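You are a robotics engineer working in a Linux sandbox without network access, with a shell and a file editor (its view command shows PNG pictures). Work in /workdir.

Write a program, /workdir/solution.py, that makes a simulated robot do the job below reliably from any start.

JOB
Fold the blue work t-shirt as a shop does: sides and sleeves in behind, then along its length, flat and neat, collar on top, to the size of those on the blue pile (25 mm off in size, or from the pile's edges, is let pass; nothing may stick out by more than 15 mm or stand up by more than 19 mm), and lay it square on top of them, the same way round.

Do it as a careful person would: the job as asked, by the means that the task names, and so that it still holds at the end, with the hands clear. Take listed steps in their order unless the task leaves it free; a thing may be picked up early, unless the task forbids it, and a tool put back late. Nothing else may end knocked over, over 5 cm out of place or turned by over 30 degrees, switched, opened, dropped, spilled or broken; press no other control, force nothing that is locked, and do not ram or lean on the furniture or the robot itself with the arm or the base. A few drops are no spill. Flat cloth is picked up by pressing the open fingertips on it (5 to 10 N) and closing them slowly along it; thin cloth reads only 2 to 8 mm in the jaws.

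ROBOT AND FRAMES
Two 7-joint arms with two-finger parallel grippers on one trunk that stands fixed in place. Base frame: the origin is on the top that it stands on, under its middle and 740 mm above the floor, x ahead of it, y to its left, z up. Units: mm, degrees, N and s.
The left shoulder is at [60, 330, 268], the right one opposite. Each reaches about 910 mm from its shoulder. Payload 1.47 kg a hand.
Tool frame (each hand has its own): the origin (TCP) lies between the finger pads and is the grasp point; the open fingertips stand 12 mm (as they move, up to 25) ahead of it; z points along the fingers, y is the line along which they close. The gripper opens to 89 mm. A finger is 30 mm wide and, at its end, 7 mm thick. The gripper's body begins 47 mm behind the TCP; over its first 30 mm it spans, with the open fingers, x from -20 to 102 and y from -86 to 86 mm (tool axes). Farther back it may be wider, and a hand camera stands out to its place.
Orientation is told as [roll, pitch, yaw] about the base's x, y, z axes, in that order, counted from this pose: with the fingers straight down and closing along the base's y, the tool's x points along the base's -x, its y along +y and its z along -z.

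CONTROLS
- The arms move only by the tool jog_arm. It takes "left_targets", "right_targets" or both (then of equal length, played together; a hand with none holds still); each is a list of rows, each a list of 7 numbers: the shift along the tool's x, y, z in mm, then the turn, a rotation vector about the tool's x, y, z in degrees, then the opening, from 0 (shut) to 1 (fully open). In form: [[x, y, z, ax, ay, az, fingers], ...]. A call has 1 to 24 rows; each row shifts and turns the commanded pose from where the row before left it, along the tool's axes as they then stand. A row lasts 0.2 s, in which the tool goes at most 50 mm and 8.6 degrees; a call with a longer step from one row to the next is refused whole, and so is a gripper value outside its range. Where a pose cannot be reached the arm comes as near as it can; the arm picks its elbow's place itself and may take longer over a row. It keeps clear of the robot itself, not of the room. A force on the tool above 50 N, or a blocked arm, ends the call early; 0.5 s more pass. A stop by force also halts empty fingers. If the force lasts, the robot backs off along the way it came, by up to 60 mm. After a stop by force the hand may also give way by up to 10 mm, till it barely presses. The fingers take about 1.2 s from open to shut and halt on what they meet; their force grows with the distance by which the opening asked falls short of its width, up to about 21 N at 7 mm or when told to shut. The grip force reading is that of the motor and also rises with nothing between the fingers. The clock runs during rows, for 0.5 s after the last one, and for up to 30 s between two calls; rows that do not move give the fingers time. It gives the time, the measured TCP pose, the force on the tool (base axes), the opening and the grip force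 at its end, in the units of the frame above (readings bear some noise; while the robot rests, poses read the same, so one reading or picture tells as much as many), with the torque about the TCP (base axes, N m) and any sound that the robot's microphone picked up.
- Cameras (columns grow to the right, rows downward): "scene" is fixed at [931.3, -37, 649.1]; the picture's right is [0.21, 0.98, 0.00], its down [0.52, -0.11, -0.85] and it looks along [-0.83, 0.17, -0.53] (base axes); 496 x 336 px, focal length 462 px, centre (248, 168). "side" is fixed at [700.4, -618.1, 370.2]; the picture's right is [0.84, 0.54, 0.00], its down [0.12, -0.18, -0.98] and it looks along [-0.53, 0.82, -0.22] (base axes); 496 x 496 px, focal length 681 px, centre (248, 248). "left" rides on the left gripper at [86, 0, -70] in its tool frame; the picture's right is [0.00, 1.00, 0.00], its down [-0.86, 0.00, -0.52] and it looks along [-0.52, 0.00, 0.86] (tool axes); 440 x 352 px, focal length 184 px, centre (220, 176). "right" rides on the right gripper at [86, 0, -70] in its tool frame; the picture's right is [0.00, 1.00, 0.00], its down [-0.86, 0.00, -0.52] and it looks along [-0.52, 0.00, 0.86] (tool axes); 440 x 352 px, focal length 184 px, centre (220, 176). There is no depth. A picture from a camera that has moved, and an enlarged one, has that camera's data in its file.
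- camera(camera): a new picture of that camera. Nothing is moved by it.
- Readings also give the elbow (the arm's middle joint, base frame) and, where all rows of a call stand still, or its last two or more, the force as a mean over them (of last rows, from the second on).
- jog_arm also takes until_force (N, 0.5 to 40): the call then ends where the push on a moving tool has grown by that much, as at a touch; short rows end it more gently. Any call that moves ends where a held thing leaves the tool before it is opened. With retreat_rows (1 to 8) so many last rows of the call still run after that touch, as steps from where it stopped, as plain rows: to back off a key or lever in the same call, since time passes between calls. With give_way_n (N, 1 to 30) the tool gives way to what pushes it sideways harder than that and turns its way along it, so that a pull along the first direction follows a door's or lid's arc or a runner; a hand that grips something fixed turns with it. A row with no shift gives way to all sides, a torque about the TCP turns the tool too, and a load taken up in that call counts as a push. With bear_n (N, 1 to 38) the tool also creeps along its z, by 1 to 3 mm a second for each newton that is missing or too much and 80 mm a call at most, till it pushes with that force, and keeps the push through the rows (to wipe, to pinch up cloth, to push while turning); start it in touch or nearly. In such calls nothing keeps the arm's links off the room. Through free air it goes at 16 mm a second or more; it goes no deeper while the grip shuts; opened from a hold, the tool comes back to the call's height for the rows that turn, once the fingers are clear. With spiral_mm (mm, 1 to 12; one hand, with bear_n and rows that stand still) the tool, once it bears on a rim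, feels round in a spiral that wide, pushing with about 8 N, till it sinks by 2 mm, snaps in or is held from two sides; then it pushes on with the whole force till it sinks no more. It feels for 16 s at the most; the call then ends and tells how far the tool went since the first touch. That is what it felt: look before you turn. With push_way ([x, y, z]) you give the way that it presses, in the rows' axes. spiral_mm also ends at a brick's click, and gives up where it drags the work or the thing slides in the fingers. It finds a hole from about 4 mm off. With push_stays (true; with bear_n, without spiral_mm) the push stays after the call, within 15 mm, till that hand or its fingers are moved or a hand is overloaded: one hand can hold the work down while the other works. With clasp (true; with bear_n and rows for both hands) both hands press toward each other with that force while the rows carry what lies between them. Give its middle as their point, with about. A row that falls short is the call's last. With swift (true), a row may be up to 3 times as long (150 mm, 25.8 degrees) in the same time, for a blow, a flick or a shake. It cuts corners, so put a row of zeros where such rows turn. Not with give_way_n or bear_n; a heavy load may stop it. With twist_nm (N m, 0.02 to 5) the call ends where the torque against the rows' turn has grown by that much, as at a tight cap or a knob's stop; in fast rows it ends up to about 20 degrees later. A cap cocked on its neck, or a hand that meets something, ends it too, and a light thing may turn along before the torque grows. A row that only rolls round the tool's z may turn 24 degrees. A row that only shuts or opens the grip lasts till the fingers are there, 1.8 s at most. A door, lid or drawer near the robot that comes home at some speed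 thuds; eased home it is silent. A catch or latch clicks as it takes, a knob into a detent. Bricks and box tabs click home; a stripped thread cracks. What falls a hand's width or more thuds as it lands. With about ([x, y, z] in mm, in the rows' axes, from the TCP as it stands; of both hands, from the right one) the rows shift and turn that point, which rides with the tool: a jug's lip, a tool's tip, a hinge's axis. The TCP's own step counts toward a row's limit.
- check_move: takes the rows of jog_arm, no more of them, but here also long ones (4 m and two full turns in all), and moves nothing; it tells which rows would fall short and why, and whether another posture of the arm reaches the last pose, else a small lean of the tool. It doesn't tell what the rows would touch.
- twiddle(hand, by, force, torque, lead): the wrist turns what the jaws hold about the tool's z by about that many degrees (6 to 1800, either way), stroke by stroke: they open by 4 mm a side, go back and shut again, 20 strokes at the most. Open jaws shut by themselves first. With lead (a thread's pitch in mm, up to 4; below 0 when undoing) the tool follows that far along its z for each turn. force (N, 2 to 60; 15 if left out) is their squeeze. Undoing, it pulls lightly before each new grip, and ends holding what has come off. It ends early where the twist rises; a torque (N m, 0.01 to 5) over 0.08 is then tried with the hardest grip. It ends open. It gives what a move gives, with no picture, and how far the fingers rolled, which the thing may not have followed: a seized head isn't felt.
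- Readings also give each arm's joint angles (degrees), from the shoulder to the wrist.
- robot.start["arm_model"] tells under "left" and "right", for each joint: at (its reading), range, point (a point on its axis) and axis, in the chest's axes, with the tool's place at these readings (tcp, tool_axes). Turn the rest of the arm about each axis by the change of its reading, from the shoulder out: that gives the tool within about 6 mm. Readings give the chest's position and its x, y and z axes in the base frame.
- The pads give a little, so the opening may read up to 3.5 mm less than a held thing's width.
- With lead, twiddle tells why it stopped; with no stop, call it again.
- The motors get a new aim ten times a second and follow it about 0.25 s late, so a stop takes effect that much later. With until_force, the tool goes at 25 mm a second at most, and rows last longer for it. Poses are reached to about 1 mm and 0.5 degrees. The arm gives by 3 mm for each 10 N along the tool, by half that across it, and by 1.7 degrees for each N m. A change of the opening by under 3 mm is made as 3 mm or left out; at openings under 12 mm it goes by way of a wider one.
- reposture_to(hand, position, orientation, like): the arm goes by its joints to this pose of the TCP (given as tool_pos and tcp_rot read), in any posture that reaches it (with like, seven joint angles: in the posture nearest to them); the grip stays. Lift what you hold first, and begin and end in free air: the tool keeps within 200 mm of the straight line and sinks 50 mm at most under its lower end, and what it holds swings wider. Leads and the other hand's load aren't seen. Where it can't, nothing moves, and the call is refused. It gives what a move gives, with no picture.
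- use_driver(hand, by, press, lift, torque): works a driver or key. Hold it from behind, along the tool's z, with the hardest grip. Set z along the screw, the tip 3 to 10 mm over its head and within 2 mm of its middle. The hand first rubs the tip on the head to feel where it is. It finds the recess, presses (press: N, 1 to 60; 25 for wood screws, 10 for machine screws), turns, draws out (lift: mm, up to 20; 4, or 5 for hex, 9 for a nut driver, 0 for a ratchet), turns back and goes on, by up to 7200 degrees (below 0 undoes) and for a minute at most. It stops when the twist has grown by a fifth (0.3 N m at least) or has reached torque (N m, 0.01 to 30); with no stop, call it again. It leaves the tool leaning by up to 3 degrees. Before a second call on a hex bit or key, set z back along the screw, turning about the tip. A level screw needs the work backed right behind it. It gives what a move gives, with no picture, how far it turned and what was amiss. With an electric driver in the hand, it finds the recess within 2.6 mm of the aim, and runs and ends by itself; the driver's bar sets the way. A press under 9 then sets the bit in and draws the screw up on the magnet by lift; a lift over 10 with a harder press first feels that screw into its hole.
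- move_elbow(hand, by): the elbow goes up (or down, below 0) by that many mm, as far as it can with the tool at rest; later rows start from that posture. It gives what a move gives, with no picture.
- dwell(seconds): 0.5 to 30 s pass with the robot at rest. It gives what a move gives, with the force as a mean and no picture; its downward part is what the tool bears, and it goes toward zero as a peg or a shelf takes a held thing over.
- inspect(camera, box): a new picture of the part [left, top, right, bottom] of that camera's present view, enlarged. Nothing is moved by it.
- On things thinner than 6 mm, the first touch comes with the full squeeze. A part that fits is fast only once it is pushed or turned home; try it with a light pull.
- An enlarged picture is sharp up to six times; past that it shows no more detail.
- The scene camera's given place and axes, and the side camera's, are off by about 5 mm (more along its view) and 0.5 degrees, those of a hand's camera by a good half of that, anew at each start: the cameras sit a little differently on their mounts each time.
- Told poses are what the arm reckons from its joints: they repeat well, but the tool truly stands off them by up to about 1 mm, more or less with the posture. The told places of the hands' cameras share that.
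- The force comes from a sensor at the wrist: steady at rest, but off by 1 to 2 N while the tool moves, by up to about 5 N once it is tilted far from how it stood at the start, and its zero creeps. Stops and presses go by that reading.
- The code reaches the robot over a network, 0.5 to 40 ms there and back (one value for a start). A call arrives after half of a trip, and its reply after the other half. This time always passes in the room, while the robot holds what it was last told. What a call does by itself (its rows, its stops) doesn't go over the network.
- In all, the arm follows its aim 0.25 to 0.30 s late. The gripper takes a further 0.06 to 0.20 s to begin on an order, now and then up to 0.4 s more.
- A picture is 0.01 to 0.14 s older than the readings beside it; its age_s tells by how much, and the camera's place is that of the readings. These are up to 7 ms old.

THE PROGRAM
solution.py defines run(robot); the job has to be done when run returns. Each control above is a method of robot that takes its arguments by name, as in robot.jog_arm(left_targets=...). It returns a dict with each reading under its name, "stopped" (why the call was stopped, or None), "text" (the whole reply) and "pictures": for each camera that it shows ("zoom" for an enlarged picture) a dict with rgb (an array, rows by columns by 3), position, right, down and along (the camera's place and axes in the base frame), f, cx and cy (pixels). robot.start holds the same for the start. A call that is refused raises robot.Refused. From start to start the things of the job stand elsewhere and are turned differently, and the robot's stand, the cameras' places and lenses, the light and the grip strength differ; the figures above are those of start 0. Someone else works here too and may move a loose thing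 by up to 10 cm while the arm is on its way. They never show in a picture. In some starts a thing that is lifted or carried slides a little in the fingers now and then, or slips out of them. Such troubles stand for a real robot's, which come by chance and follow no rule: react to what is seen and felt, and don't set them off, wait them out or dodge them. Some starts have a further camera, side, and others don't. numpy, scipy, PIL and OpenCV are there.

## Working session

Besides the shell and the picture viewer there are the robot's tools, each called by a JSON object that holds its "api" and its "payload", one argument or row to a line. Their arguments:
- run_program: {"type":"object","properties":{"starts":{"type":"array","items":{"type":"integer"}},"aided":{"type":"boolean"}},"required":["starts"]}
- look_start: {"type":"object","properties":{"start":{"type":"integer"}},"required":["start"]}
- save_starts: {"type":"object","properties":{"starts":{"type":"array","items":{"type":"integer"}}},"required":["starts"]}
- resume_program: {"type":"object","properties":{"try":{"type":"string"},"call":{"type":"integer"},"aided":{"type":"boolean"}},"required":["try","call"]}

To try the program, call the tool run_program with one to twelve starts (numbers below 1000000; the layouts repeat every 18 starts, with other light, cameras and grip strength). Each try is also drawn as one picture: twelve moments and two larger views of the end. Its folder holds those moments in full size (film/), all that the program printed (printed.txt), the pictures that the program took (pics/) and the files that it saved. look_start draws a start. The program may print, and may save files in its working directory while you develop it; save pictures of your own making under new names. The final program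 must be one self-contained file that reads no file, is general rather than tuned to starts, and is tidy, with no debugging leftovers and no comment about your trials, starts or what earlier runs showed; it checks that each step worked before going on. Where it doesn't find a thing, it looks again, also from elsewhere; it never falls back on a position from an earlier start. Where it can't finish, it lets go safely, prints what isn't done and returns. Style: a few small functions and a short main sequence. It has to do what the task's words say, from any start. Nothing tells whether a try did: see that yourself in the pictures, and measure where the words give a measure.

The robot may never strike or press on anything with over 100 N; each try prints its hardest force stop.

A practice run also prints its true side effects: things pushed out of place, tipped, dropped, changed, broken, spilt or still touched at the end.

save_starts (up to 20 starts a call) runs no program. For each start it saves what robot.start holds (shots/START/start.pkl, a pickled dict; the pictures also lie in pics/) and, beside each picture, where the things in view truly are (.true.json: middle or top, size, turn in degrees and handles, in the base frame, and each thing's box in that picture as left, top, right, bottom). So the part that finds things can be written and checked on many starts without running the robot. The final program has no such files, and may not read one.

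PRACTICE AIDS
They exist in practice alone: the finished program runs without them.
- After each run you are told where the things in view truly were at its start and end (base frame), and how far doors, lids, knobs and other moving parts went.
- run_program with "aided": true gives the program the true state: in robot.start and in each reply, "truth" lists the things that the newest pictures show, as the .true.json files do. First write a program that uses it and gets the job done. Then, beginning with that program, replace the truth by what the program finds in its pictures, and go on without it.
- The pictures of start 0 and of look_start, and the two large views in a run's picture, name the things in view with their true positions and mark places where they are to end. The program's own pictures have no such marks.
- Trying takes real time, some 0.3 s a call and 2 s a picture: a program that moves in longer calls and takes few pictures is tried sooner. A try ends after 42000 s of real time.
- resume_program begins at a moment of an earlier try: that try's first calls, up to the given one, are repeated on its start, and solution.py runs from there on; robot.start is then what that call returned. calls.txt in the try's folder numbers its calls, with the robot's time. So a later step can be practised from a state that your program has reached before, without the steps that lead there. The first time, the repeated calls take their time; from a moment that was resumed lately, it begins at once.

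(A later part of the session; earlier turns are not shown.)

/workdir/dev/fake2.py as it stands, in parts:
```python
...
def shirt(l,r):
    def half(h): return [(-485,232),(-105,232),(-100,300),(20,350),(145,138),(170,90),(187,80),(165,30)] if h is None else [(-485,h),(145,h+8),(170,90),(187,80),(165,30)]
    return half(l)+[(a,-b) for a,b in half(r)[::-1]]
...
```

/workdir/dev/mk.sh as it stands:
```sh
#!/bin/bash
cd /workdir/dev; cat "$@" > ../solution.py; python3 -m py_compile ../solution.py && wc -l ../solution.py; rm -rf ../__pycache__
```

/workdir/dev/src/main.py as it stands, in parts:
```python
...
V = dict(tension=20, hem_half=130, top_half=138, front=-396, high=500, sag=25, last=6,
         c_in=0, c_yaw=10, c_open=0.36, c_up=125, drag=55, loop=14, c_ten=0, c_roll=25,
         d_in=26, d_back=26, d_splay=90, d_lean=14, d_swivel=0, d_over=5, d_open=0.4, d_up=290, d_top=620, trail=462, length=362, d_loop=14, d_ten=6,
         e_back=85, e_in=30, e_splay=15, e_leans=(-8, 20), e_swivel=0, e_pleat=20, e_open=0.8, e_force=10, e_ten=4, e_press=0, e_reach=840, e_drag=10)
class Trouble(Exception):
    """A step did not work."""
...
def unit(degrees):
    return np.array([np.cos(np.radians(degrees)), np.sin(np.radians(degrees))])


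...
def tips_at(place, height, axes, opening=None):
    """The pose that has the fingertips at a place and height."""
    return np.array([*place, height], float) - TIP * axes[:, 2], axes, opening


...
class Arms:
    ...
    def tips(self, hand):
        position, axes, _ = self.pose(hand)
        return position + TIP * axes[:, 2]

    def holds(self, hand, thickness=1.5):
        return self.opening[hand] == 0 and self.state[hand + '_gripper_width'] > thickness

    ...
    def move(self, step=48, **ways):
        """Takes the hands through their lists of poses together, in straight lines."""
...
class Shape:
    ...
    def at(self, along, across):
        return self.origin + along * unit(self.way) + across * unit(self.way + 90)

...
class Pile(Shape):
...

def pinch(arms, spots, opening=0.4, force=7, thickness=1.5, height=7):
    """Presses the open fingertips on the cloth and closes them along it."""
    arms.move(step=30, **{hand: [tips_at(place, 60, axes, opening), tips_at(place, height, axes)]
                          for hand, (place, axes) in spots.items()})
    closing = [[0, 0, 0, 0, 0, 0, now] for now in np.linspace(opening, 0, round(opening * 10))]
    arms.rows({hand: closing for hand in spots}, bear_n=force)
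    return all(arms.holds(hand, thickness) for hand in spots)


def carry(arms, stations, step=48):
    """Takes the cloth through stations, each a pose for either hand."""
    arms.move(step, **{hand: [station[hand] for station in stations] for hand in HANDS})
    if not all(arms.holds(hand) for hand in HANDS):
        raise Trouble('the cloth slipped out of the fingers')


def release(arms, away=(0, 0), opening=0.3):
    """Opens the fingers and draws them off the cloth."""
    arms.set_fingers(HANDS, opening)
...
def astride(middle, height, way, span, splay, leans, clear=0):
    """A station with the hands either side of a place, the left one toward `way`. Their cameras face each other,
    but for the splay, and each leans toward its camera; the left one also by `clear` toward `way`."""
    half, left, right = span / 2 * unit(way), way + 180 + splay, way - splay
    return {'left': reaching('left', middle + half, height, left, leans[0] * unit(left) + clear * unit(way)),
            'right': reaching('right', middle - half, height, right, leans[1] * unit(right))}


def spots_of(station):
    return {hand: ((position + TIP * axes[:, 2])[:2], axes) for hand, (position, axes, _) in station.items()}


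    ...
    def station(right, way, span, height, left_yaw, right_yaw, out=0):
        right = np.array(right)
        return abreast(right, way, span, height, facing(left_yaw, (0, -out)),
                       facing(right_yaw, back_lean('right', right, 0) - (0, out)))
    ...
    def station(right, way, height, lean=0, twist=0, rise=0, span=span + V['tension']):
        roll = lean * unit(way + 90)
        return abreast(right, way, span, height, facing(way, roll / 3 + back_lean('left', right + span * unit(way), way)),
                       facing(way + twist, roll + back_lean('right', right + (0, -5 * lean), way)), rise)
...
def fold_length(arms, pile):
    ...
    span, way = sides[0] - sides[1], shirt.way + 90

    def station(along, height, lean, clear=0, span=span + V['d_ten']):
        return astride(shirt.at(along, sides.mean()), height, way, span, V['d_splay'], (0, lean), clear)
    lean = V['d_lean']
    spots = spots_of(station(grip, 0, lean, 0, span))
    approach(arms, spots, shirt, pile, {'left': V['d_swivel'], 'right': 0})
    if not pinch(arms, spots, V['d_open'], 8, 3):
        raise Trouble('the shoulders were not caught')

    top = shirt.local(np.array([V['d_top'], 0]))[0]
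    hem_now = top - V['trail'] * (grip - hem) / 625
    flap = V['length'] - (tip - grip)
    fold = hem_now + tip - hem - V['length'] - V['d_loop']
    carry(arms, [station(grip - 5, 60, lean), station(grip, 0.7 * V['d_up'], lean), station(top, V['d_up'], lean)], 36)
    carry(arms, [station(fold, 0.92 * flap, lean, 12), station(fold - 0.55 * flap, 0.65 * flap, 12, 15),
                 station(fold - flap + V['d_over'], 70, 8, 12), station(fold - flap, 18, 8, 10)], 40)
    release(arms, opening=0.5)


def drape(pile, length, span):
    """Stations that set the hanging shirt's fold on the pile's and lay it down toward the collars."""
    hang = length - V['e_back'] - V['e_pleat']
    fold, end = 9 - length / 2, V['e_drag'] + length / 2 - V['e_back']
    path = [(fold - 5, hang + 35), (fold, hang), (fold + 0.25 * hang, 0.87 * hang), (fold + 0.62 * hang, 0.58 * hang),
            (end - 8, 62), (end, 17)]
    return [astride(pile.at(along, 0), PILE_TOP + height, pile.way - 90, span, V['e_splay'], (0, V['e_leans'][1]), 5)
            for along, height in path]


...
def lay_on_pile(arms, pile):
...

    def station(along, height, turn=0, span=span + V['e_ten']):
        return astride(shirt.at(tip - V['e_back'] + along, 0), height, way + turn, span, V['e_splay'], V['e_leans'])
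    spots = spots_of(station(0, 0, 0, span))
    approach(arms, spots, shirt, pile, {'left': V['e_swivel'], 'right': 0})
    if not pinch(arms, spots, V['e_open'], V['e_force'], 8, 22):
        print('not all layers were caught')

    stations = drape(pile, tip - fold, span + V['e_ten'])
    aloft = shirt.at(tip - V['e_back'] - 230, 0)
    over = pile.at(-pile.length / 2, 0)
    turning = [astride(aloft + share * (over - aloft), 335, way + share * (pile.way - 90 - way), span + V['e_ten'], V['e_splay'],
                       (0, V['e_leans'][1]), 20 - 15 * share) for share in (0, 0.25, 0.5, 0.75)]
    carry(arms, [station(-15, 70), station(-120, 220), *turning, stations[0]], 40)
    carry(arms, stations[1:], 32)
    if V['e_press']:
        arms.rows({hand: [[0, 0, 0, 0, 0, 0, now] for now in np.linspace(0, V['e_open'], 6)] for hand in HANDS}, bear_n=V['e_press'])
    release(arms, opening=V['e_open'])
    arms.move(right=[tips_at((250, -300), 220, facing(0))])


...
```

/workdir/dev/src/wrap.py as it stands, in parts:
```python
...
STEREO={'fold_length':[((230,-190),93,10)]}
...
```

```bash
cd /workdir/dev; python3 - <<'E'
s=open('src/main.py').read()
a=s.index("def pinch("); b=s.index("def carry(")
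s=s[:a]+'''def pinch(arms, spots, opening=0.4, force=7, thickness=1.5, height=7):
    """Presses the open fingertips on the cloth and closes them along it, without stretching it between the hands."""
    arms.move(step=30, **{hand: [tips_at(place, 60, axes, opening), tips_at(place, height, axes)]
                          for hand, (place, axes) in spots.items()})
    middle, count, rows = np.mean([place for place, _ in spots.values()], axis=0), round(opening * 10), {}
    for hand, (place, axes) in spots.items():
        inward = axes[:2, 1] @ (middle - place) / max(np.linalg.norm(middle - place), 1)
        shift = inward * (89 * opening - 2 * thickness) / 2 / (count - 1)
        rows[hand] = [[0, shift * (now < opening), 0, 0, 0, 0, now] for now in np.linspace(opening, 0, count)]
    arms.rows(rows, bear_n=force)
    return all(arms.holds(hand, thickness) for hand in spots)


def span_held(arms):
    return np.linalg.norm(arms.tips('left') - arms.tips('right'))


'''+s[b:]
s=s.replace("""    def station(along, height, lean, clear=0, span=span + V['d_ten']):
        return astride(shirt.at(along, sides.mean()), height, way, span, V['d_splay'], (0, lean), clear)
    lean = V['d_lean']
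    spots = spots_of(station(grip, 0, lean, 0, span))""","""    def station(along, height, lean, clear=0):
        return astride(shirt.at(along, sides.mean()), height, way, span, V['d_splay'], (0, lean), clear)
    lean = V['d_lean']
    spots = spots_of(station(grip, 0, lean))""")
s=s.replace("""        raise Trouble('the shoulders were not caught')

""","""        raise Trouble('the shoulders were not caught')

    span = span_held(arms) + V['d_ten']
""")
s=s.replace("""    def station(along, height, turn=0, span=span + V['e_ten']):
        return astride(shirt.at(tip - V['e_back'] + along, 0), height, way + turn, span, V['e_splay'], V['e_leans'])
    spots = spots_of(station(0, 0, 0, span))""","""    def station(along, height, clear=0):
        return astride(shirt.at(tip - V['e_back'] + along, 0), height, way, span, V['e_splay'], V['e_leans'], clear)
    spots = spots_of(station(0, 0))""")
s=s.replace("""    stations = drape(pile, tip - fold, span + V['e_ten'])
""","""    span = span_held(arms) + V['e_ten']
    stations = drape(pile, tip - fold, span)
""").replace("span + V['e_ten'], V['e_splay'],","span, V['e_splay'],")
s=s.replace("[station(-15, 70), station(-120, 220), *turning","[station(-15, 70, 5), station(-120, 220, 15), *turning")
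open('src/main.py','w').write(s)
E
cat > src/var.py <<'E'
SNAP=['turn_over','fold_other_side','fold_length','lay_on_pile']
STEREO['fold_length']=[((290,-200),93,10)]
Da=dict(); Db=dict(d_in=24,d_back=45); Dc=dict(d_splay=40,d_in=28,d_back=22,d_lean=20); Dd=dict(d_splay=70,d_in=48,d_back=20,d_lean=15); De=dict(d_in=14,d_back=35,d_open=.5)
Ea=dict(); Eb=dict(e_press=5); Ec=dict(e_splay=90,e_in=38,e_open=.6,e_leans=(0,0),e_swivel=40,e_pleat=5); Ed=dict(e_splay=90,e_in=20,e_open=.7,e_leans=(0,0),e_swivel=40,e_pleat=5); Ee=dict(e_open=.6,e_pleat=12)
VAR={0:{**Da,**Ea},1:{**Da,**Ec,'sag':10},2:{**Da,**Eb,'c_roll':40},3:{**Da,**Ed,'c_roll':5},4:{**Db,**Ea,'sag':40},6:{**Db,**Ee,'c_in':10},
     7:{**Dc,**Ea,'c_ten':10},8:{**Dc,**Ec,'c_roll':40},9:{**Dc,**Eb,'sag':10},10:{**Dd,**Ee},11:{**Dd,**Ed,'c_in':10},13:{**De,**Ea,'c_ten':10}}
E
./mk.sh src/main.py src/wrap.py src/var.py; python3 fake2.py 1 0 1 2 3 4 6 7 8 9 10 11 13 2>&1 | grep -v "# [PL]" | cut -c1-250 | grep -vE "(spread|find_shirt|turn_over|fold_other_side) .*\] .pole [23]. r body$" | grep -v "wall 2. up$" | grep -v "^over"
```

```text
763 ../solution.py
start 0
165 {'wall': (40, 'elb', 'stereo'), 'back': (-52, 'up', 'turn_over'), 'self': (28, 'r wri-sho', 'turn_over'), 'pole': (25, 'r body', 'turn_over'), 'lim': (2, 'r J4', 'turn_over'), 'short': (0, 'left', 'stereo'), 'arms': (23, 'Lhand-Rf2', 'fold_length
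start 1
 80 127.1 lay_on_pile l[189, -127, 47] q[9, -7, 53, 157, 13, 28, 102] r[206, -281, 47] q[43, 6, 1, 144, 0, 30, -7] !arms 13 Lhand-Rf2
 81 132.4 lay_on_pile l[813, -246, 362] q[-17, 27, 18, 68, -15, 63, -35] r[647, -275, 356] q[49, 52, -10, 40, 11, 42, 77] !arms -19 Lw2-Rf2
156 {'wall': (42, 'up', 'lay_on_pile'), 'back': (-53, 'up', 'turn_over'), 'arms': (-19, 'Lw2-Rf2', 'lay_on_pile'), 'self': (29, 'r wri-sho', 'turn_over'), 'pole': (25, 'r body', 'turn_over'), 'lim': (2, 'r J4', 'turn_over'), 'short': (0, 'left', 'ste
start 2
161 {'wall': (43, 'elb', 'fold_other_side'), 'back': (-52, 'up', 'turn_over'), 'arms': (23, 'Lhand-Rf2', 'fold_length'), 'self': (27, 'r wri-sho', 'turn_over'), 'pole': (25, 'r body', 'turn_over'), 'lim': (2, 'r J4', 'turn_over'), 'short': (0, 'left'
start 3
 81 133.2 lay_on_pile l[792, -270, 362] q[-14, 27, 17, 69, -14, 63, -39] r[598, -282, 358] q[51, 37, -11, 63, 10, 39, 83] !arms 6 Lw2-Rf2
158 {'wall': (22, 'up', 'lay_on_pile'), 'back': (-52, 'up', 'turn_over'), 'arms': (6, 'Lw2-Rf2', 'lay_on_pile'), 'self': (27, 'r wri-sho', 'turn_over'), 'pole': (25, 'r body', 'turn_over'), 'lim': (2, 'r J4', 'turn_over'), 'short': (0, 'left', 'stere
start 4
 14  20.1 spread     l[15, -123, 145] q[65, -5, 20, 137, 2, 48, 109] r[80, -480, 300] q[8, -27, 0, 131, 0, 76, -37] !pole 29 l wri
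 16  21.4 spread     l[15, -122, 32] q[65, 11, 19, 142, -8, 28, 117] r[80, -480, 300] q[8, -27, 0, 131, 0, 76, -37] !pole 30 l wri
 18  27.3 spread     l[215, -114, 225] q[59, -23, -3, 138, 1, 74, 26] r[80, -480, 300] q[8, -27, 0, 131, 0, 76, -37] !pole 26 l wri
164 {'wall': (40, 'elb', 'stereo'), 'back': (-50, 'up', 'turn_over'), 'arms': (24, 'Lcam-Rcam', 'lay_on_pile'), 'self': (26, 'r wri-sho', 'turn_over'), 'pole': (25, 'r body', 'turn_over'), 'lim': (2, 'r J4', 'turn_over'), 'short': (0, 'left', 'stereo
start 6
156 {'wall': (39, 'elb', 'fold_other_side'), 'back': (-52, 'up', 'turn_over'), 'arms': (25, 'Lcam-Rcam', 'lay_on_pile'), 'self': (28, 'r wri-sho', 'turn_over'), 'pole': (25, 'r body', 'turn_over'), 'lim': (2, 'r J4', 'turn_over'), 'short': (0, 'left'
start 7
159 {'wall': (46, 'elb', 'fold_other_side'), 'back': (-52, 'up', 'turn_over'), 'arms': (23, 'Lcam-Rcam', 'lay_on_pile'), 'self': (27, 'r wri-sho', 'turn_over'), 'pole': (25, 'r body', 'turn_over'), 'lim': (2, 'r J4', 'turn_over'), 'short': (0, 'left'
start 8
 80 127.3 lay_on_pile l[184, -128, 47] q[10, -7, 53, 157, 12, 27, 104] r[200, -281, 47] q[43, 5, 1, 145, 0, 29, -7] !arms 14 Lhand-Rf2
 81 132.6 lay_on_pile l[747, -263, 360] q[-12, 23, 17, 72, -14, 69, -34] r[583, -280, 356] q[51, 35, -10, 65, 10, 42, 80] !arms -17 Lw2-Rf2
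158 {'wall': (44, 'up', 'lay_on_pile'), 'back': (-52, 'up', 'turn_over'), 'arms': (-17, 'Lw2-Rf2', 'lay_on_pile'), 'self': (27, 'r wri-sho', 'turn_over'), 'pole': (25, 'r body', 'turn_over'), 'lim': (2, 'r J4', 'turn_over'), 'short': (0, 'left', 'ste
start 9
162 {'wall': (44, 'elb', 'fold_other_side'), 'back': (-53, 'up', 'turn_over'), 'self': (28, 'r wri-sho', 'turn_over'), 'pole': (25, 'r body', 'turn_over'), 'lim': (2, 'r J4', 'turn_over'), 'short': (0, 'left', 'stereo'), 'arms': (24, 'Lcam-Rcam', 'la
start 10
 14  19.5 spread     l[43, -95, 145] q[64, -13, 20, 145, 6, 48, 103] r[80, -480, 300] q[8, -27, 0, 131, 0, 76, -37] !pole 27 l wri
 16  20.8 spread     l[43, -95, 32] q[63, 5, 21, 150, -4, 25, 111] r[80, -480, 300] q[8, -27, 0, 131, 0, 76, -37] !pole 28 l wri
 66 108.2 fold_length l[126, -128, 43] q[25, 7, 43, 145, 0, 39, 96] r[133, -284, 43] q[47, -7, -3, 165, 11, 16, -36] !arms -4 Lhand-Rf2
 67 108.9 fold_length l[126, -128, 43] q[25, 7, 43, 145, 0, 39, 96] r[133, -284, 43] q[47, -7, -3, 165, 11, 16, -36] !arms 4 Lhand-Rf2
 68 110.0 fold_length l[127, -134, 137] q[24, -10, 43, 139, 13, 58, 87] r[128, -286, 137] q[43, -27, -1, 161, 5, 39, -31] !arms -1 Lhand-Rf2
 89 146.7 lay_on_pile l[784, -2, 81] q[9, 26, -35, 115, 21, 40, -167] r[564, 30, 76] q[79, 63, -17, 62, -9, 22, 62] !arms 19 Lfore-Rf2
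167 {'wall': (43, 'elb', 'fold_other_side'), 'back': (-52, 'up', 'turn_over'), 'arms': (-4, 'Lhand-Rf2', 'fold_length'), 'self': (27, 'r wri-sho', 'turn_over'), 'pole': (25, 'r body', 'turn_over'), 'lim': (2, 'r J4', 'turn_over'), 'short': (0, 'left'
start 11
 66 108.8 fold_length l[125, -128, 43] q[25, 7, 43, 145, 0, 39, 97] r[131, -284, 43] q[46, -7, -3, 165, 11, 16, -36] !arms -4 Lhand-Rf2
 67 109.5 fold_length l[125, -128, 43] q[25, 7, 43, 145, 0, 39, 97] r[131, -284, 43] q[46, -7, -3, 165, 11, 16, -36] !arms 4 Lhand-Rf2
 68 110.6 fold_length l[125, -134, 137] q[24, -10, 43, 139, 13, 58, 87] r[127, -286, 137] q[43, -28, -1, 161, 5, 40, -31] !arms -1 Lhand-Rf2
 87 142.5 lay_on_pile l[691, -220, 360] q[-3, 17, 7, 76, -10, 81, -27] r[508, -261, 359] q[50, 27, -6, 68, 4, 60, 76] !arms 10 Lwri-Rf2
168 {'wall': (33, 'up', 'lay_on_pile'), 'back': (-52, 'up', 'turn_over'), 'arms': (-4, 'Lhand-Rf2', 'fold_length'), 'self': (27, 'r wri-sho', 'turn_over'), 'pole': (25, 'r body', 'turn_over'), 'lim': (2, 'r J4', 'turn_over'), 'short': (0, 'left', 'st
start 13
159 {'wall': (45, 'elb', 'push_pile'), 'back': (-52, 'up', 'turn_over'), 'arms': (20, 'Lbody-Rf2', 'spread'), 'self': (27, 'r wri-sho', 'turn_over'), 'pole': (25, 'r body', 'turn_over'), 'lim': (2, 'r J4', 'turn_over'), 'short': (0, 'left', 'stereo')
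```

```bash
cd /workdir/dev; python3 - <<'E'
s=open('src/main.py').read()
s=s.replace("height, right, leans[1] * unit(right))}","height, right, leans[1] * unit(right) + (splay > 60) * 1.3 * clear * unit(way))}")
open('src/main.py','w').write(s)
E
sed -i 's/e_in=38,e_open=.6/e_in=32,e_open=.55/' src/var.py
./mk.sh src/main.py src/wrap.py src/var.py; python3 fake2.py 1 0 1 3 8 10 11 13 2>&1 | grep -v "# [PL]" | cut -c1-250 | grep -vE "(spread|find_shirt|turn_over|fold_other_side) .*\] .pole [23]. . (body|wri)$" | grep -v "wall 2. up$" | grep -v "^over"
```

```text
763 ../solution.py
start 0
165 {'wall': (40, 'elb', 'stereo'), 'back': (-52, 'up', 'turn_over'), 'self': (28, 'r wri-sho', 'turn_over'), 'pole': (25, 'r body', 'turn_over'), 'lim': (2, 'r J4', 'turn_over'), 'short': (0, 'left', 'stereo'), 'arms': (23, 'Lcam-Rcam', 'lay_on_pile
start 1
156 {'wall': (35, 'up', 'lay_on_pile'), 'back': (-53, 'up', 'turn_over'), 'arms': (20, 'Lbody-Rf2', 'spread'), 'self': (29, 'r wri-sho', 'turn_over'), 'pole': (25, 'r body', 'turn_over'), 'lim': (2, 'r J4', 'turn_over'), 'short': (0, 'left', 'stereo'
start 3
158 {'wall': (22, 'up', 'lay_on_pile'), 'back': (-52, 'up', 'turn_over'), 'arms': (39, 'Lhand-Rf2', 'lay_on_pile'), 'self': (27, 'r wri-sho', 'turn_over'), 'pole': (25, 'r body', 'turn_over'), 'lim': (2, 'r J4', 'turn_over'), 'short': (0, 'left', 'st
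start 8
157 {'wall': (37, 'up', 'lay_on_pile'), 'back': (-52, 'up', 'turn_over'), 'arms': (28, 'Lcam-Rcam', 'fold_length'), 'self': (27, 'r wri-sho', 'turn_over'), 'pole': (25, 'r body', 'turn_over'), 'lim': (2, 'r J4', 'turn_over'), 'short': (0, 'left', 'st
start 10
 89 146.7 lay_on_pile l[784, -2, 81] q[9, 26, -35, 115, 21, 40, -167] r[564, 30, 76] q[79, 63, -17, 62, -9, 22, 62] !arms 19 Lfore-Rf2
167 {'wall': (43, 'elb', 'fold_other_side'), 'back': (-52, 'up', 'turn_over'), 'arms': (19, 'Lfore-Rf2', 'lay_on_pile'), 'self': (27, 'r wri-sho', 'turn_over'), 'pole': (25, 'r body', 'turn_over'), 'lim': (2, 'r J4', 'turn_over'), 'short': (0, 'left'
start 11
168 {'wall': (33, 'up', 'lay_on_pile'), 'back': (-52, 'up', 'turn_over'), 'arms': (39, 'Lhand-Rf2', 'lay_on_pile'), 'self': (27, 'r wri-sho', 'turn_over'), 'pole': (25, 'r body', 'turn_over'), 'lim': (2, 'r J4', 'turn_over'), 'short': (0, 'left', 'st
start 13
159 {'wall': (45, 'elb', 'push_pile'), 'back': (-52, 'up', 'turn_over'), 'arms': (20, 'Lbody-Rf2', 'spread'), 'self': (27, 'r wri-sho', 'turn_over'), 'pole': (25, 'r body', 'turn_over'), 'lim': (2, 'r J4', 'turn_over'), 'short': (0, 'left', 'stereo')
```

{"api": "run_program", "payload": {
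  "starts": [180,181,182,183,184,186,187,188,189,190,191,193],
  "aided": true
}}

```text
start 180: the program ran to its end; ended at 236 s after 145 calls; force stops 0; side effects: none; picture: runs/020_start180/film.png
truly, at the start (base frame, mm): blue work t-shirt middle [260.0, -3.0, 17.0], its own corners (two of the hem, then the upper outer ends) [[237.0, -206.0, 2.0], [282.0, -28.0, 6.0], [282.0, -110.0, 1.0], [63.0, -201.0, 3.0]], the middle of its top edge [60.0, 14.0, 6.0], 29% lying open; folded blue t-shirt middle [540.0, 449.0, 29.0], turned 45.0 degrees; folded blue t-shirt middle [535.0, 451.0, 9.0], turned 42.0 degrees
truly, at the end (base frame, mm): blue work t-shirt middle [540.0, 395.0, 44.0], its own corners (two of the hem, then the upper outer ends) [[404.0, 246.0, 8.0], [385.0, 352.0, 13.0], [602.0, 580.0, 84.0], [573.0, 373.0, 67.0]], the middle of its top edge [453.0, 529.0, 47.0], 32% lying open; folded blue t-shirt middle [546.0, 471.0, 29.0], turned 53.0 degrees; folded blue t-shirt middle [539.0, 470.0, 9.0], turned 50.0 degrees
the side was not caught
not all layers were caught
over [  1.  30. 120.  20.] (array([663.14786946, -89.33875604]), np.float64(-65.22495629155037))

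start 181: the program ran to its end; ended at 119 s after 64 calls; force stops 0; side effects: crew tee is still touched; picture: runs/020_start181/film.png
truly, at the start (base frame, mm): blue work t-shirt middle [319.0, 78.0, 17.0], its own corners (two of the hem, then the upper outer ends) [[328.0, -126.0, 2.0], [344.0, 57.0, 6.0], [358.0, -23.0, 1.0], [155.0, -148.0, 3.0]], the middle of its top edge [118.0, 64.0, 6.0], 29% lying open; folded blue t-shirt middle [604.0, 485.0, 29.0], turned 54.0 degrees; folded blue t-shirt middle [593.0, 478.0, 9.0], turned 51.0 degrees
truly, at the end (base frame, mm): blue work t-shirt middle [346.0, 44.0, 6.0], its own corners (two of the hem, then the upper outer ends) [[137.0, -247.0, 8.0], [-22.0, -103.0, 2.0], [358.0, 232.0, 18.0], [444.0, 217.0, 11.0]], the middle of its top edge [580.0, 239.0, 2.0], 64% lying open; folded blue t-shirt middle [604.0, 485.0, 29.0], turned 54.0 degrees; folded blue t-shirt middle [593.0, 478.0, 9.0], turned 51.0 degrees
the side was not caught
the side was not caught
Not done: the side was not caught

start 182: the program ran to its end; ended at 174 s after 105 calls; force stops 0; side effects: crew pile was pushed out of place; crew tee is still touched; picture: runs/020_start182/film.png
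truly, at the start (base frame, mm): blue work t-shirt middle [303.0, 102.0, 17.0], its own corners (two of the hem, then the upper outer ends) [[306.0, -102.0, 2.0], [327.0, 81.0, 6.0], [339.0, 0.0, 1.0], [133.0, -120.0, 3.0]], the middle of its top edge [102.0, 93.0, 6.0], 29% lying open
truly, at the end (base frame, mm): blue work t-shirt middle [323.0, 52.0, 36.0], its own corners (two of the hem, then the upper outer ends) [[254.0, 19.0, 17.0], [231.0, 116.0, 96.0], [283.0, 67.0, 63.0], [227.0, 57.0, 41.0]], the middle of its top edge [311.0, 14.0, 75.0], 22% lying open
not all layers were caught
Not done: stopped in row 4 (right hand): the held thing left the tool; the commanded pose is now the measured one

start 183: the program ran to its end; ended at 202 s after 126 calls; force stops 0; side effects: none; picture: runs/020_start183/film.png
truly, at the start (base frame, mm): blue work t-shirt middle [308.0, 124.0, 17.0], its own corners (two of the hem, then the upper outer ends) [[254.0, -73.0, 2.0], [326.0, 96.0, 6.0], [314.0, 15.0, 1.0], [83.0, -41.0, 3.0]], the middle of its top edge [113.0, 172.0, 6.0], 29% lying open; folded blue t-shirt middle [635.0, 492.0, 29.0], turned 47.0 degrees; folded blue t-shirt middle [628.0, 491.0, 9.0], turned 45.0 degrees
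truly, at the end (base frame, mm): blue work t-shirt middle [641.0, 477.0, 56.0], its own corners (two of the hem, then the upper outer ends) [[576.0, 328.0, 9.0], [683.0, 614.0, 43.0], [677.0, 524.0, 40.0], [619.0, 531.0, 40.0]], the middle of its top edge [586.0, 546.0, 54.0], 26% lying open; folded blue t-shirt middle [634.0, 490.0, 29.0], turned 45.0 degrees; folded blue t-shirt middle [631.0, 494.0, 9.0], turned 43.0 degrees
not all layers were caught
over [ 0. 30. 20.  8.] (None, 0)

start 184: the program ran to its end; ended at 127 s after 68 calls; force stops 0; side effects: crew tee is still touched; picture: runs/020_start184/film.png
truly, at the start (base frame, mm): blue work t-shirt middle [275.0, 92.0, 17.0], its own corners (two of the hem, then the upper outer ends) [[248.0, -110.0, 2.0], [297.0, 67.0, 6.0], [296.0, -15.0, 1.0], [74.0, -101.0, 3.0]], the middle of its top edge [75.0, 114.0, 6.0], 29% lying open; folded blue t-shirt middle [573.0, 436.0, 29.0], turned 48.0 degrees; folded blue t-shirt middle [566.0, 434.0, 9.0], turned 45.0 degrees
truly, at the end (base frame, mm): blue work t-shirt middle [330.0, 78.0, 9.0], its own corners (two of the hem, then the upper outer ends) [[151.0, -230.0, 11.0], [51.0, -46.0, 2.0], [290.0, 334.0, 1.0], [434.0, 216.0, 8.0]], the middle of its top edge [571.0, 230.0, 4.0], 65% lying open; folded blue t-shirt middle [596.0, 470.0, 29.0], turned 50.0 degrees; folded blue t-shirt middle [588.0, 467.0, 9.0], turned 47.0 degrees
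the side was not caught
the side was not caught
Not done: the side was not caught

start 186: the program ran to its end; ended at 110 s after 62 calls; force stops 0; side effects: crew tee is still touched; picture: runs/020_start186/film.png
truly, at the start (base frame, mm): blue work t-shirt middle [298.0, 120.0, 17.0], its own corners (two of the hem, then the upper outer ends) [[286.0, -84.0, 2.0], [321.0, 96.0, 6.0], [327.0, 15.0, 1.0], [112.0, -89.0, 3.0]], the middle of its top edge [97.0, 126.0, 6.0], 29% lying open
truly, at the end (base frame, mm): blue work t-shirt middle [334.0, 80.0, 9.0], its own corners (two of the hem, then the upper outer ends) [[155.0, -243.0, 6.0], [69.0, -41.0, 2.0], [328.0, 316.0, 1.0], [435.0, 214.0, 20.0]], the middle of its top edge [569.0, 231.0, 2.0], 65% lying open
the side was not caught
the side was not caught
Not done: the side was not caught

start 187: the program ran to its end; ended at 219 s after 139 calls; force stops 0; side effects: none; picture: runs/020_start187/film.png
truly, at the start (base frame, mm): blue work t-shirt middle [322.0, 77.0, 17.0], its own corners (two of the hem, then the upper outer ends) [[290.0, -124.0, 2.0], [343.0, 52.0, 6.0], [340.0, -30.0, 1.0], [116.0, -112.0, 3.0]], the middle of its top edge [123.0, 103.0, 6.0], 29% lying open; folded blue t-shirt middle [635.0, 475.0, 29.0], turned 39.0 degrees; folded blue t-shirt middle [633.0, 480.0, 9.0], turned 37.0 degrees
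truly, at the end (base frame, mm): blue work t-shirt middle [614.0, 437.0, 56.0], its own corners (two of the hem, then the upper outer ends) [[549.0, 524.0, 48.0], [544.0, 330.0, 11.0], [742.0, 495.0, 47.0], [579.0, 406.0, 52.0]], the middle of its top edge [565.0, 565.0, 43.0], 26% lying open; folded blue t-shirt middle [636.0, 476.0, 29.0], turned 40.0 degrees; folded blue t-shirt middle [642.0, 486.0, 9.0], turned 38.0 degrees
the shoulders were not caught
not all layers were caught
over [ 5.  2. 53. 17.] (array([649.70444841, -45.99980242]), np.float64(81.59308945278227))

start 188: the program ran to its end; ended at 122 s after 64 calls; force stops 0; side effects: crew tee is still touched; picture: runs/020_start188/film.png
truly, at the start (base frame, mm): blue work t-shirt middle [328.0, 87.0, 17.0], its own corners (two of the hem, then the upper outer ends) [[296.0, -115.0, 2.0], [349.0, 61.0, 6.0], [346.0, -21.0, 1.0], [123.0, -102.0, 3.0]], the middle of its top edge [129.0, 113.0, 6.0], 29% lying open; folded blue t-shirt middle [630.0, 478.0, 29.0], turned 44.0 degrees; folded blue t-shirt middle [626.0, 480.0, 9.0], turned 41.0 degrees
truly, at the end (base frame, mm): blue work t-shirt middle [341.0, 42.0, 6.0], its own corners (two of the hem, then the upper outer ends) [[122.0, -245.0, 7.0], [-15.0, -108.0, 2.0], [339.0, 279.0, 3.0], [435.0, 220.0, 8.0]], the middle of its top edge [586.0, 224.0, 2.0], 67% lying open; folded blue t-shirt middle [630.0, 478.0, 29.0], turned 44.0 degrees; folded blue t-shirt middle [626.0, 480.0, 9.0], turned 41.0 degrees
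the side was not caught
the side was not caught
Not done: the side was not caught

start 189: the program ran to its end; ended at 218 s after 128 calls; force stops 0; side effects: none; picture: runs/020_start189/film.png
truly, at the start (base frame, mm): blue work t-shirt middle [365.0, 66.0, 17.0], its own corners (two of the hem, then the upper outer ends) [[339.0, -137.0, 2.0], [386.0, 40.0, 6.0], [386.0, -41.0, 1.0], [165.0, -130.0, 3.0]], the middle of its top edge [164.0, 85.0, 6.0], 29% lying open; folded blue t-shirt middle [662.0, 471.0, 29.0], turned 50.0 degrees; folded blue t-shirt middle [653.0, 467.0, 9.0], turned 48.0 degrees
truly, at the end (base frame, mm): blue work t-shirt middle [652.0, 469.0, 55.0], its own corners (two of the hem, then the upper outer ends) [[539.0, 486.0, 41.0], [671.0, 626.0, 41.0], [684.0, 502.0, 44.0], [624.0, 440.0, 53.0]], the middle of its top edge [544.0, 566.0, 41.0], 28% lying open; folded blue t-shirt middle [660.0, 473.0, 29.0], turned 51.0 degrees; folded blue t-shirt middle [653.0, 471.0, 9.0], turned 48.0 degrees
not all layers were caught
over [  1. -10.  30.  23.] (array([683.30073374, -96.39783525]), np.float64(-82.85135562834827))

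start 190: the program ran to its end; ended at 213 s after 132 calls; force stops 0; side effects: none; picture: runs/020_start190/film.png
truly, at the start (base frame, mm): blue work t-shirt middle [283.0, 124.0, 17.0], its own corners (two of the hem, then the upper outer ends) [[248.0, -77.0, 2.0], [303.0, 98.0, 6.0], [299.0, 17.0, 1.0], [74.0, -61.0, 3.0]], the middle of its top edge [84.0, 153.0, 6.0], 29% lying open; folded blue t-shirt middle [622.0, 475.0, 29.0], turned 36.0 degrees; folded blue t-shirt middle [618.0, 477.0, 9.0], turned 34.0 degrees
truly, at the end (base frame, mm): blue work t-shirt middle [631.0, 429.0, 51.0], its own corners (two of the hem, then the upper outer ends) [[623.0, 304.0, 55.0], [692.0, 596.0, 56.0], [676.0, 512.0, 67.0], [550.0, 334.0, 1.0]], the middle of its top edge [638.0, 446.0, 43.0], 26% lying open; folded blue t-shirt middle [637.0, 468.0, 29.0], turned 32.0 degrees; folded blue t-shirt middle [638.0, 471.0, 9.0], turned 30.0 degrees
not all layers were caught
over [ 1. 30. 52.  4.] (None, 0)

start 191: the program ran to its end; ended at 207 s after 118 calls; force stops 0; side effects: crew pile was pushed out of place; crew tee is still touched; picture: runs/020_start191/film.png
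truly, at the start (base frame, mm): blue work t-shirt middle [316.0, 99.0, 17.0], its own corners (two of the hem, then the upper outer ends) [[294.0, -104.0, 2.0], [338.0, 75.0, 6.0], [339.0, -7.0, 1.0], [120.0, -100.0, 3.0]], the middle of its top edge [115.0, 115.0, 6.0], 29% lying open; folded blue t-shirt middle [606.0, 482.0, 29.0], turned 39.0 degrees; folded blue t-shirt middle [604.0, 486.0, 9.0], turned 36.0 degrees
truly, at the end (base frame, mm): blue work t-shirt middle [540.0, 215.0, 118.0], its own corners (two of the hem, then the upper outer ends) [[385.0, 124.0, 8.0], [342.0, 276.0, 6.0], [603.0, 318.0, 51.0], [526.0, 278.0, 148.0]], the middle of its top edge [561.0, 266.0, 249.0], 22% lying open; folded blue t-shirt middle [528.0, 414.0, 29.0], turned 41.0 degrees; folded blue t-shirt middle [534.0, 424.0, 9.0], turned 39.0 degrees
the shoulders were not caught
not all layers were caught
Not done: stopped in row 23 (left hand): the held thing left the tool; the commanded pose is now the measured one

start 193: the program ran to its end; ended at 121 s after 64 calls; force stops 0; side effects: crew tee is still touched; picture: runs/020_start193/film.png
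truly, at the start (base frame, mm): blue work t-shirt middle [286.0, 141.0, 17.0], its own corners (two of the hem, then the upper outer ends) [[286.0, -64.0, 2.0], [311.0, 119.0, 6.0], [321.0, 38.0, 1.0], [113.0, -78.0, 3.0]], the middle of its top edge [85.0, 135.0, 6.0], 29% lying open; folded blue t-shirt middle [594.0, 529.0, 29.0], turned 43.0 degrees; folded blue t-shirt middle [589.0, 532.0, 9.0], turned 41.0 degrees
truly, at the end (base frame, mm): blue work t-shirt middle [346.0, 45.0, 6.0], its own corners (two of the hem, then the upper outer ends) [[134.0, -248.0, 15.0], [-32.0, -88.0, 2.0], [358.0, 264.0, 16.0], [443.0, 214.0, 8.0]], the middle of its top edge [579.0, 242.0, 2.0], 65% lying open; folded blue t-shirt middle [594.0, 529.0, 29.0], turned 43.0 degrees; folded blue t-shirt middle [589.0, 532.0, 9.0], turned 41.0 degrees
the side was not caught
the side was not caught
Not done: the side was not caught
```

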